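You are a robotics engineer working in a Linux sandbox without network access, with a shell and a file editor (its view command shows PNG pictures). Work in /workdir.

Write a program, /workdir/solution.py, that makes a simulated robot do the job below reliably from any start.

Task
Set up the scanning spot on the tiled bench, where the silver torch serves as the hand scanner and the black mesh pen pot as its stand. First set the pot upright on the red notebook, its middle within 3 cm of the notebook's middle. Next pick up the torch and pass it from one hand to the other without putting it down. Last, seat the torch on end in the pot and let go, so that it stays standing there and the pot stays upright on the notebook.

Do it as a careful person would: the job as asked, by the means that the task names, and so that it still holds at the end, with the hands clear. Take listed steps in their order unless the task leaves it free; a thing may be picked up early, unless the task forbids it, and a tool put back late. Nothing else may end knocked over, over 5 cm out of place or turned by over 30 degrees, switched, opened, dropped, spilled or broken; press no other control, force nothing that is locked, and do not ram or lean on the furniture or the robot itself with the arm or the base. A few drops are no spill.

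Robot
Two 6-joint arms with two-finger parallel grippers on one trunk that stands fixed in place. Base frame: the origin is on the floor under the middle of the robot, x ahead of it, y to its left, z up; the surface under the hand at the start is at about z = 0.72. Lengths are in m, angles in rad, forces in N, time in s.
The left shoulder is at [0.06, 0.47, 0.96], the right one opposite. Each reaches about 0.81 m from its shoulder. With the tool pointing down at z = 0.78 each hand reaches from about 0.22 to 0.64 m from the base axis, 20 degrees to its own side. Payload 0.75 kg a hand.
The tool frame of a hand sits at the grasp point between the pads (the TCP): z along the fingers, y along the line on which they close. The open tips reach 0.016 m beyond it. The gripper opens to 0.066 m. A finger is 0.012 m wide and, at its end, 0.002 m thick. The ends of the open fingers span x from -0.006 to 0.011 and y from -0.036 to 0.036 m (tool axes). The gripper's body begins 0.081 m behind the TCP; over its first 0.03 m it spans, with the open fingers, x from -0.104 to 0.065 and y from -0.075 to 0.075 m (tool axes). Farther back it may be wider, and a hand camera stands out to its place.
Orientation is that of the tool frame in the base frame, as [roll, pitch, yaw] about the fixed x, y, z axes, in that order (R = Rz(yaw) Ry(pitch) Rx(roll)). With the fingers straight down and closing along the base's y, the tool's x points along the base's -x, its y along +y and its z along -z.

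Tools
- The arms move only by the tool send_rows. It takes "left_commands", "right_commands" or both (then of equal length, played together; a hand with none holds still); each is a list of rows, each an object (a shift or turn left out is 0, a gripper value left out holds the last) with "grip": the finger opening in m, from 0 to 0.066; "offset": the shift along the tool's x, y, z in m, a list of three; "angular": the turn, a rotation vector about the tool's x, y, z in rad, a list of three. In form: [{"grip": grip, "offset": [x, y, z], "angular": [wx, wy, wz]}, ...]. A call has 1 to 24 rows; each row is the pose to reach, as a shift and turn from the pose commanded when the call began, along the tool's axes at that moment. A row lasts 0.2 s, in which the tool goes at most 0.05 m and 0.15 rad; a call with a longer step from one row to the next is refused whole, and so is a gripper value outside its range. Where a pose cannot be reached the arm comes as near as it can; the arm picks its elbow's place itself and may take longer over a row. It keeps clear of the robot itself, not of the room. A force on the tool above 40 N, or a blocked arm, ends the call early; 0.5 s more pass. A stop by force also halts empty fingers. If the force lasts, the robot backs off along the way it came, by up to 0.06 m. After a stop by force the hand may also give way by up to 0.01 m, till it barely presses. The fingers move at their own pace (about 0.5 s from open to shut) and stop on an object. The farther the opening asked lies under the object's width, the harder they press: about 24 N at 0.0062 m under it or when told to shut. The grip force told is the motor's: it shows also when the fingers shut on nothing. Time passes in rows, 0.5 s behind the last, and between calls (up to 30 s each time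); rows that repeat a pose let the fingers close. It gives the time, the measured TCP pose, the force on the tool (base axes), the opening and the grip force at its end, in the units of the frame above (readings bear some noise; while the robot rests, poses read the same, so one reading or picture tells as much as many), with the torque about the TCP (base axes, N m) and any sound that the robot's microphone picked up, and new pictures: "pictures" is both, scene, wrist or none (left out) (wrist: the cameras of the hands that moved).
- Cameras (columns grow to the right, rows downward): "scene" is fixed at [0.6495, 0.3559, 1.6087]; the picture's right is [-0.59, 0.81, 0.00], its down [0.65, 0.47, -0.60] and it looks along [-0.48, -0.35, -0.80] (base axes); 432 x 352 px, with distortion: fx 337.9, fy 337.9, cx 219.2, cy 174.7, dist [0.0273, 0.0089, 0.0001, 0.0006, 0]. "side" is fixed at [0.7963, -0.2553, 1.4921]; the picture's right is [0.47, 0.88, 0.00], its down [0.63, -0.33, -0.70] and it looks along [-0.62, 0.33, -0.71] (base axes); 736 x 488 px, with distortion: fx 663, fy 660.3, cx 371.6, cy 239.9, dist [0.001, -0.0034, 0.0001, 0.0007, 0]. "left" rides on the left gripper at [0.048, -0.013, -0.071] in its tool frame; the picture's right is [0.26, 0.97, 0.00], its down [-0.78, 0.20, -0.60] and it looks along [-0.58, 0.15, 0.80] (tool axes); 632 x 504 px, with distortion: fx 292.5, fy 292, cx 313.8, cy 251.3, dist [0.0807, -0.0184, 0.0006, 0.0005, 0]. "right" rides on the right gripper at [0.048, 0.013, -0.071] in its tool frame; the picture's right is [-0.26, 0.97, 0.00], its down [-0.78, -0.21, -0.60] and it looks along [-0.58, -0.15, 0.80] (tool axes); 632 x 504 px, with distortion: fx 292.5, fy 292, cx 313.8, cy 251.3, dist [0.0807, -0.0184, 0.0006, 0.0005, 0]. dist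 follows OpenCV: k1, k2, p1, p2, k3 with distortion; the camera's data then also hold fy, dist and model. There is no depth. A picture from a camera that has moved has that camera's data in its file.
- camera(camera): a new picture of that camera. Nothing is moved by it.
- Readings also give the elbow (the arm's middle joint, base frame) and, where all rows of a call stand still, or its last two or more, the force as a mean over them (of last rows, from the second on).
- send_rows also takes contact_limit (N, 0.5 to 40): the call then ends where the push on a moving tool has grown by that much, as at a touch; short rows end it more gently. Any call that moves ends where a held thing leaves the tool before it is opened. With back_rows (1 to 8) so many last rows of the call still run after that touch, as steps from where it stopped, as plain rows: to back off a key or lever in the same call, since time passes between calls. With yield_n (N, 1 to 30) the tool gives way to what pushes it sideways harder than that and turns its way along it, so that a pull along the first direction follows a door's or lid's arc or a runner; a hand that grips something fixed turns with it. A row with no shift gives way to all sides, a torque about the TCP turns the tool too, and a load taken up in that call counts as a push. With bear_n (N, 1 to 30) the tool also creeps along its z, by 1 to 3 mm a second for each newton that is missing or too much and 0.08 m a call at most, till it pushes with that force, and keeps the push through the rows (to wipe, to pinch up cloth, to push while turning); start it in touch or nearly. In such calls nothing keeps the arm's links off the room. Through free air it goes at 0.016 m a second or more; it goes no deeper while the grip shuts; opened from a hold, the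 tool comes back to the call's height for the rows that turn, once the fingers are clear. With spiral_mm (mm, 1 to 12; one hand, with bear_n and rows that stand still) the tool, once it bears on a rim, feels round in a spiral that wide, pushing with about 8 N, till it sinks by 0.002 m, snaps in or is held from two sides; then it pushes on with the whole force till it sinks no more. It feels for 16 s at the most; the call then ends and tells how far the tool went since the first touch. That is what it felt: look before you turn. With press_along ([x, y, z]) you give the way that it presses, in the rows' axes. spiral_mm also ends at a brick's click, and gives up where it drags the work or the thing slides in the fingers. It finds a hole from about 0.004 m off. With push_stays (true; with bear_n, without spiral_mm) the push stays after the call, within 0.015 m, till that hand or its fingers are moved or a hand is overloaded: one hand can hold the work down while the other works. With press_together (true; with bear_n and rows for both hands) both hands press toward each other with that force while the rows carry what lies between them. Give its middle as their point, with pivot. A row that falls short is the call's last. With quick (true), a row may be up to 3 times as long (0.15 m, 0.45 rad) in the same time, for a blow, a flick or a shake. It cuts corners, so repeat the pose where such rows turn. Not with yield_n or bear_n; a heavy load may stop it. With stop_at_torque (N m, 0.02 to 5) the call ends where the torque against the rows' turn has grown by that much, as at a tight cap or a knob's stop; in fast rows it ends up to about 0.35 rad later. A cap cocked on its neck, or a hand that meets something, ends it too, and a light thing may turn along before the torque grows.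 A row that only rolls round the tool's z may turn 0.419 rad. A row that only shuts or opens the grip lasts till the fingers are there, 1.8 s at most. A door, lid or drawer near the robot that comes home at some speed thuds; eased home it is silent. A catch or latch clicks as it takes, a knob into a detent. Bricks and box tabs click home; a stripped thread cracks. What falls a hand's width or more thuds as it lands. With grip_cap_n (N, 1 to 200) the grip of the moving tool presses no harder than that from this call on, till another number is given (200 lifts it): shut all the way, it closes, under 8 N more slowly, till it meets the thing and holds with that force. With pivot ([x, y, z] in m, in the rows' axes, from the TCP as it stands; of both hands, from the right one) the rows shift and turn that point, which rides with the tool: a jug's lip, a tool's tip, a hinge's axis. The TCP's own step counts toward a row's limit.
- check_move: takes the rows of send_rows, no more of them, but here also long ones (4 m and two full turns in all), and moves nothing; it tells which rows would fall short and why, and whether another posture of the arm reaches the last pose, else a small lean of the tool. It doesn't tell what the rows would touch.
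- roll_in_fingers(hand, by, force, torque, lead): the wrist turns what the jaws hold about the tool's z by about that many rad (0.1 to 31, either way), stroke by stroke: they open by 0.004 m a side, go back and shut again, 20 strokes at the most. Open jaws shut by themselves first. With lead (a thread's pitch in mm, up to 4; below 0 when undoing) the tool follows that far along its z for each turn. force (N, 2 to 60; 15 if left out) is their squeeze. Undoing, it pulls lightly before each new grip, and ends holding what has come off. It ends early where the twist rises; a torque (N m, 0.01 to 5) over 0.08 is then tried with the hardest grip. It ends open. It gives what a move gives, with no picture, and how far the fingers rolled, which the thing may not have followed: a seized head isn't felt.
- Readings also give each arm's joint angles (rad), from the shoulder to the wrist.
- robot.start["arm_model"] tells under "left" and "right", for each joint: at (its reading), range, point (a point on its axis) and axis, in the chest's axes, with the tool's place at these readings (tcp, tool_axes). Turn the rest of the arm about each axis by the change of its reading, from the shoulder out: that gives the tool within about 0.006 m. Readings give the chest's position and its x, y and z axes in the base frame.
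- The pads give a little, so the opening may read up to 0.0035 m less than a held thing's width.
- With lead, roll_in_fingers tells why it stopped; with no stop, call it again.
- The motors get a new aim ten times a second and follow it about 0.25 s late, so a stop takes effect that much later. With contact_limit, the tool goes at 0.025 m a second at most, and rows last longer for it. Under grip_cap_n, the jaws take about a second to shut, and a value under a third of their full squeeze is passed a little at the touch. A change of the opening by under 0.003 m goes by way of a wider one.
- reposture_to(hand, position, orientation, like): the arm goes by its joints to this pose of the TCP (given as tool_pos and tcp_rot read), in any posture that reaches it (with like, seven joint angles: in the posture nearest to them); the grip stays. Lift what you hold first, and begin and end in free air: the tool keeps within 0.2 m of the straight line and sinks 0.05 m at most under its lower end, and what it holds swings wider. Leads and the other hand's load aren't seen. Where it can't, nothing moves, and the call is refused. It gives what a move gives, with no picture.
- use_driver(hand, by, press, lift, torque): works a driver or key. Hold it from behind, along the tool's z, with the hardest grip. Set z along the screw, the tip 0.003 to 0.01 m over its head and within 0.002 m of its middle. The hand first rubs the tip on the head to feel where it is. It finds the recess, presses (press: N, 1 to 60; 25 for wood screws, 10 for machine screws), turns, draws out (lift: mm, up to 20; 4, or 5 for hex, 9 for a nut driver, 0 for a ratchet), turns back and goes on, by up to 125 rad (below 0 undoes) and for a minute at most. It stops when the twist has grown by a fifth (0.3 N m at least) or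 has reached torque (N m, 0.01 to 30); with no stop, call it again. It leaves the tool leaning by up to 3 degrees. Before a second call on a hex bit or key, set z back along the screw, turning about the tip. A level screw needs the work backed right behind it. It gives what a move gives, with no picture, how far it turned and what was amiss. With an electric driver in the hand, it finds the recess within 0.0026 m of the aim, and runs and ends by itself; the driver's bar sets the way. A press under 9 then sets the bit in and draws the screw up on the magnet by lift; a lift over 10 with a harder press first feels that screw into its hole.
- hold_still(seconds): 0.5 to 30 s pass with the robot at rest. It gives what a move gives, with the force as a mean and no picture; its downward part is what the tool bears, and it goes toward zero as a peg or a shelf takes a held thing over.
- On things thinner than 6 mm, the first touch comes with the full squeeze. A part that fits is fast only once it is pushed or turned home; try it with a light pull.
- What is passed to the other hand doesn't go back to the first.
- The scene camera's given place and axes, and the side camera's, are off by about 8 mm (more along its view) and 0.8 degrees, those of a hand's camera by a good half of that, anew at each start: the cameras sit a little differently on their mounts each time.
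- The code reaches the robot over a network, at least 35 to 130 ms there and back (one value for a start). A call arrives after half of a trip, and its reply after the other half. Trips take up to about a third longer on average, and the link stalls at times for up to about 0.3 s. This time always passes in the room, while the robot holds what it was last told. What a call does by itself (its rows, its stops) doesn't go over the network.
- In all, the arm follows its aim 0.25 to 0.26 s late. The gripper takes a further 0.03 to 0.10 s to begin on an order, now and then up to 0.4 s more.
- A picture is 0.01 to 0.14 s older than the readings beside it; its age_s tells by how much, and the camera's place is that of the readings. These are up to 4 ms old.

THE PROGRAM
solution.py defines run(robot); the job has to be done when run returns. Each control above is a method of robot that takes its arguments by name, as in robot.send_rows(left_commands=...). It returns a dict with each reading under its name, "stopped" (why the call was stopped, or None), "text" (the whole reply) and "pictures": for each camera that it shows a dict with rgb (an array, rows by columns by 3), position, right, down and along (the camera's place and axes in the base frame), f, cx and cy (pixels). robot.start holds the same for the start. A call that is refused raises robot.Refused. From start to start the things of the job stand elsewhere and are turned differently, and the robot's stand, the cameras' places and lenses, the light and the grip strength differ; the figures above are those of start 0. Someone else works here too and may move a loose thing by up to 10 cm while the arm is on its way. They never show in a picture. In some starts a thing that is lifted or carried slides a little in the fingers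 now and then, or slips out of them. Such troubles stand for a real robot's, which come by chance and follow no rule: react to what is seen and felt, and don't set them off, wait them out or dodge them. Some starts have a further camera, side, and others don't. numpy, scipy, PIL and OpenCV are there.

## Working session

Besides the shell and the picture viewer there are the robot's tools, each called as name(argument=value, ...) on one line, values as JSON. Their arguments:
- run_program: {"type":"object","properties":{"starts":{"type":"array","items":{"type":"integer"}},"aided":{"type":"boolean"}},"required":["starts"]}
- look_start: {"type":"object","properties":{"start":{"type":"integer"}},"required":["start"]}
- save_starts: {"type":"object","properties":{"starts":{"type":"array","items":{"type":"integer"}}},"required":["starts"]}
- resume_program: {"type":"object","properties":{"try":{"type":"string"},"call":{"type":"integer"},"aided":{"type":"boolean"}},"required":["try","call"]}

Start 0 reads:
time: 0.0
left_tool_pos: [0.2757, 0.0901, 1.0543]
left_tcp_rot: [3.131, -0.006, -3.141]
left_contact_force: [0.5, 0.0, 0.9]
left_moment: [-0.04, -0.02, -0.01]
left_grip_width: 0.0659
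left_gripper_force: 0.0
left_joint angles: [1.054, 0.281, 0.0, 1.216, 0.0, 1.658, 1.054]
left_elbow: [0.1279, 0.3483, 1.2319]
right_tool_pos: [0.3129, -0.1665, 1.1057]
right_tcp_rot: [-3.131, -0.007, 3.141]
right_contact_force: [0.7, 0.5, 0.3]
right_moment: [0.05, 0.0, 0.01]
right_grip_width: 0.066
right_gripper_force: 0.0
right_joint angles: [0.876, 0.148, 0.0, 1.23, 0.0, 1.777, 0.874]
right_elbow: [0.1267, -0.3906, 1.2483]
chest position: [0.0, -0.0001, 0.9599]
chest axes: [[1.0, -0.0002, 0.0], [0.0002, 1.0, 0.0], [0.0, 0.0, 1.0]]
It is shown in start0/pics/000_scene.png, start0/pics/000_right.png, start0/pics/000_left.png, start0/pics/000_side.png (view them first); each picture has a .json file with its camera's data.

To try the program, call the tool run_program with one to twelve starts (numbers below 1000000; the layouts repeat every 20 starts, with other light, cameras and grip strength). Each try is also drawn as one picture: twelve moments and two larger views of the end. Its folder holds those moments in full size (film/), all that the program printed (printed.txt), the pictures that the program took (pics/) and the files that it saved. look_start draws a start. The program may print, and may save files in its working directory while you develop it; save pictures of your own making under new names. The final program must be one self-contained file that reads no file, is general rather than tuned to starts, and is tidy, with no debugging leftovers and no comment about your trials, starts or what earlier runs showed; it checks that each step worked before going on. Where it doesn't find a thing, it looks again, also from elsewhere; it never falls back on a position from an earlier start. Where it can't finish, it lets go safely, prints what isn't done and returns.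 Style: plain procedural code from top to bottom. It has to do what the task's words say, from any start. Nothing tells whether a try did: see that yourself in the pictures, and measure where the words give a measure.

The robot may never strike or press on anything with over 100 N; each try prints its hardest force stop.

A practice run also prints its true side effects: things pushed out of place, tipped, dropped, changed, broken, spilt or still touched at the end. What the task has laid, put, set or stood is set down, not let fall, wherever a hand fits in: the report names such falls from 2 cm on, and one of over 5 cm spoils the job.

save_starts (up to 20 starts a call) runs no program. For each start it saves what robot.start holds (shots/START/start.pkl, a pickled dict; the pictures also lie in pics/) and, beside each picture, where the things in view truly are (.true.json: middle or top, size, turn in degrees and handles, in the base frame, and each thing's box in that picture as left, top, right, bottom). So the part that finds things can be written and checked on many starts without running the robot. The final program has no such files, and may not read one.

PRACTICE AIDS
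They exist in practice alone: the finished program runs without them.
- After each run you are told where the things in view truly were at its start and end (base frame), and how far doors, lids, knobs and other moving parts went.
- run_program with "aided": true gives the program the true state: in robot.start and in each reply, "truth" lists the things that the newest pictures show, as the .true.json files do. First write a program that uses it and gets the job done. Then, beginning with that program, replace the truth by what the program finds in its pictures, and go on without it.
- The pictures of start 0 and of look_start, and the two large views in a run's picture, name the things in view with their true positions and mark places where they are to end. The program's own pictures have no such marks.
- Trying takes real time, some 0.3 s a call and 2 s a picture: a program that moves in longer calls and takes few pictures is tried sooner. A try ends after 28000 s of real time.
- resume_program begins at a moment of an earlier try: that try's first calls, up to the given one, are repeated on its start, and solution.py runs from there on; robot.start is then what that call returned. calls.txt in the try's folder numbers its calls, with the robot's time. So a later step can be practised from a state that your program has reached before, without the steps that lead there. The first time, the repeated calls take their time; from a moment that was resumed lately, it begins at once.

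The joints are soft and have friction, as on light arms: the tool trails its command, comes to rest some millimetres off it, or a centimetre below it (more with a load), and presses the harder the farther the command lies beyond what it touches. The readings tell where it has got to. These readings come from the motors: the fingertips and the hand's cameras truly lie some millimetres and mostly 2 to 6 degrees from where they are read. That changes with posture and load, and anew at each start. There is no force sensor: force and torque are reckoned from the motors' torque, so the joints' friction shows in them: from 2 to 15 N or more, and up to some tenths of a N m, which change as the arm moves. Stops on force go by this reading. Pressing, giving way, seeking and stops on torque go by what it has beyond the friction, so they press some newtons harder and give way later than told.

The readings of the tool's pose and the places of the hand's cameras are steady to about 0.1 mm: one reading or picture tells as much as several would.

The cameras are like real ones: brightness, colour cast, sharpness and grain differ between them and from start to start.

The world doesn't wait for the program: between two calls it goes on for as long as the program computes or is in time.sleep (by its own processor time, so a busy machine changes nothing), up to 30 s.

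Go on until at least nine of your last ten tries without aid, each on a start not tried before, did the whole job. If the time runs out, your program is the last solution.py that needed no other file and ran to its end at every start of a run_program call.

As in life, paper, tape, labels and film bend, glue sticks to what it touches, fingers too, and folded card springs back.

```bash
cd /workdir; ls -laR . | head -50; cat start0/pics/*.json; nproc; free -g; python3 -c "import cv2, scipy, numpy; print(cv2.__version__, scipy.__version__, numpy.__version__)"; pip list 2>/dev/null
```

```text
.:
total 16
drwxr-xr-x  4 agent agent 4096 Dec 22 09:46 .
drwxr-xr-x 22 root  root  4096 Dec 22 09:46 ..
drwxr-xr-x  2 agent agent 4096 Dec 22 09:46 pics
drwxr-xr-x  3 agent agent 4096 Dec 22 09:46 start0

./pics:
total 8
drwxr-xr-x 2 agent agent 4096 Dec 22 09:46 .
drwxr-xr-x 4 agent agent 4096 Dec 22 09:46 ..

./start0:
total 12
drwxr-xr-x 3 agent agent 4096 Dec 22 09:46 .
drwxr-xr-x 4 agent agent 4096 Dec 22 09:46 ..
drwxr-xr-x 2 agent agent 4096 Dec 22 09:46 pics

./start0/pics:
total 1344
drwxr-xr-x 2 agent agent   4096 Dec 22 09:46 .
drwxr-xr-x 3 agent agent   4096 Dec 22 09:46 ..
-rw-r--r-- 1 agent agent    276 Jan  1  1970 000_left.json
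-rw-r--r-- 1 agent agent 383738 Jan  1  1970 000_left.png
-rw-r--r-- 1 agent agent    277 Jan  1  1970 000_right.json
-rw-r--r-- 1 agent agent 354602 Jan  1  1970 000_right.png
-rw-r--r-- 1 agent agent    274 Jan  1  1970 000_scene.json
-rw-r--r-- 1 agent agent 197189 Jan  1  1970 000_scene.png
-rw-r--r-- 1 agent agent    274 Jan  1  1970 000_side.json
-rw-r--r-- 1 agent agent 408906 Jan  1  1970 000_side.png
{"position": [0.2283, 0.0767, 1.1243], "right": [-0.2549, 0.9669, 0.0122], "down": [0.7797, 0.1981, 0.5939], "along": [0.5719, 0.1609, -0.8044], "f": 292.5, "cx": 313.8, "cy": 251.3, "fy": 292.0, "dist": [0.0807, -0.0184, 0.0006, 0.0005, 0], "model": "radial", "age_s": 0.043}{"position": [0.265, -0.1533, 1.1771], "right": [0.2558, 0.9666, -0.0125], "down": [0.7809, -0.199, 0.5921], "along": [0.5699, -0.1611, -0.8057], "f": 292.5, "cx": 313.8, "cy": 251.3, "fy": 292.0, "dist": [0.0807, -0.0184, 0.0006, 0.0005, 0], "model": "radial", "age_s": 0.038}{"position": [0.6495, 0.3559, 1.6087], "right": [-0.5872, 0.8095, 0.0], "down": [0.6503, 0.4717, -0.5955], "along": [-0.4821, -0.3497, -0.8033], "f": 337.9, "cx": 219.2, "cy": 174.7, "fy": 337.9, "dist": [0.0273, 0.0089, 0.0001, 0.0006, 0], "model": "radial", "age_s": 0.05}{"position": [0.7963, -0.2553, 1.4921], "right": [0.4673, 0.8841, 0.0], "down": [0.6288, -0.3323, -0.703], "along": [-0.6215, 0.3285, -0.7112], "f": 663.0, "cx": 371.6, "cy": 239.9, "fy": 660.3, "dist": [0.001, -0.0034, 0.0001, 0.0007, 0], "model": "radial", "age_s": 0.021}2
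               total        used        free      shared  buff/cache   available
Mem:               3           0           3           0           0           3
Swap:              0           0           0
4.12.0 1.16.1 2.3.5
```

View /workdir/start0/pics/000_scene.png

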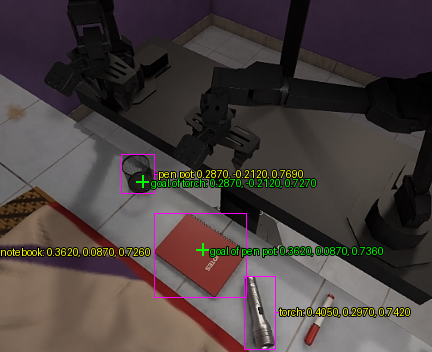

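View /workdir/start0/pics/000_side.png

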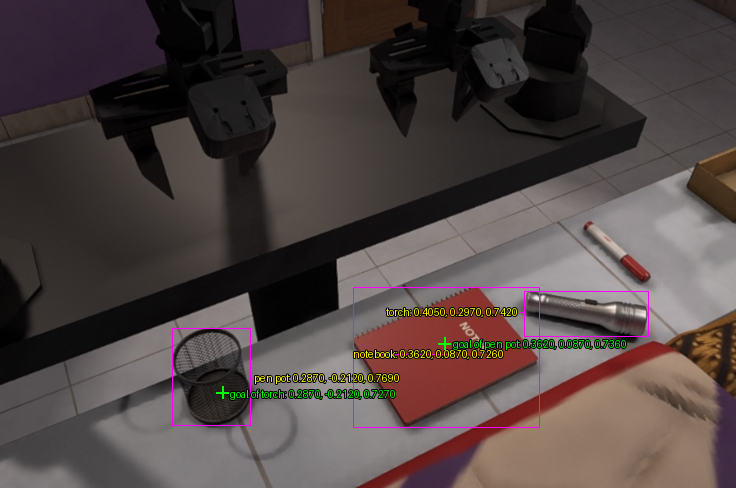

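View /workdir/start0/pics/000_left.png

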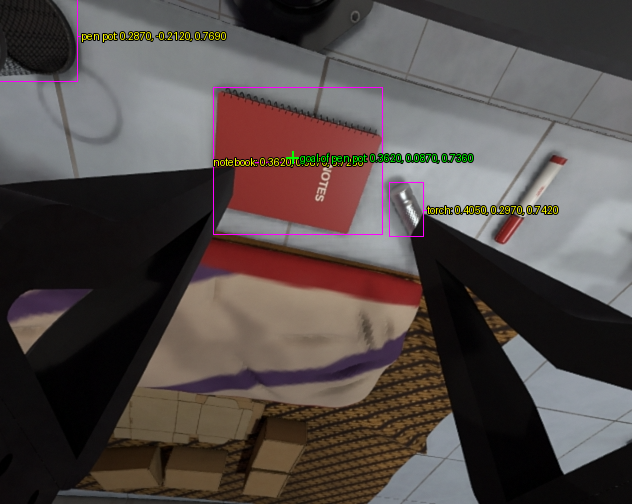

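View /workdir/start0/pics/000_right.png

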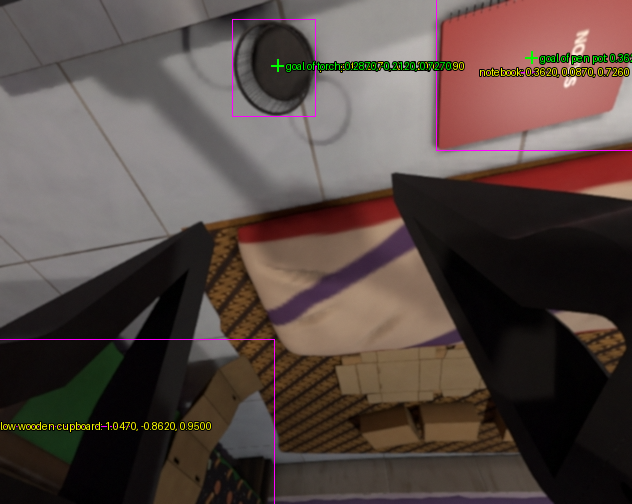

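save_starts(starts=[0,1,2,3,4,5,6,7,8,9,10,11,12,13,14,15,16,17,18,19])

```text
shots/0: start.pkl, pics/000_scene.true.json, pics/000_right.true.json, pics/000_left.true.json, pics/000_side.true.json
shots/1: start.pkl, pics/000_scene.true.json, pics/000_right.true.json, pics/000_left.true.json, pics/000_side.true.json
shots/2: start.pkl, pics/000_scene.true.json, pics/000_right.true.json, pics/000_left.true.json, pics/000_side.true.json
shots/3: start.pkl, pics/000_scene.true.json, pics/000_right.true.json, pics/000_left.true.json, pics/000_side.true.json
shots/4: start.pkl, pics/000_scene.true.json, pics/000_right.true.json, pics/000_left.true.json, pics/000_side.true.json
shots/5: start.pkl, pics/000_scene.true.json, pics/000_right.true.json, pics/000_left.true.json, pics/000_side.true.json
shots/6: start.pkl, pics/000_scene.true.json, pics/000_right.true.json, pics/000_left.true.json, pics/000_side.true.json
shots/7: start.pkl, pics/000_scene.true.json, pics/000_right.true.json, pics/000_left.true.json, pics/000_side.true.json
shots/8: start.pkl, pics/000_scene.true.json, pics/000_right.true.json, pics/000_left.true.json, pics/000_side.true.json
shots/9: start.pkl, pics/000_scene.true.json, pics/000_right.true.json, pics/000_left.true.json, pics/000_side.true.json
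shots/10: start.pkl, pics/000_scene.true.json, pics/000_right.true.json, pics/000_left.true.json, pics/000_side.true.json
shots/11: start.pkl, pics/000_scene.true.json, pics/000_right.true.json, pics/000_left.true.json, pics/000_side.true.json
shots/12: start.pkl, pics/000_scene.true.json, pics/000_right.true.json, pics/000_left.true.json, pics/000_side.true.json
shots/13: start.pkl, pics/000_scene.true.json, pics/000_right.true.json, pics/000_left.true.json, pics/000_side.true.json
shots/14: start.pkl, pics/000_scene.true.json, pics/000_right.true.json, pics/000_left.true.json, pics/000_side.true.json
shots/15: start.pkl, pics/000_scene.true.json, pics/000_right.true.json, pics/000_left.true.json, pics/000_side.true.json
shots/16: start.pkl, pics/000_scene.true.json, pics/000_right.true.json, pics/000_left.true.json, pics/000_side.true.json
shots/17: start.pkl, pics/000_scene.true.json, pics/000_right.true.json, pics/000_left.true.json, pics/000_side.true.json
shots/18: start.pkl, pics/000_scene.true.json, pics/000_right.true.json, pics/000_left.true.json, pics/000_side.true.json
shots/19: start.pkl, pics/000_scene.true.json, pics/000_right.true.json, pics/000_left.true.json, pics/000_side.true.json
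```

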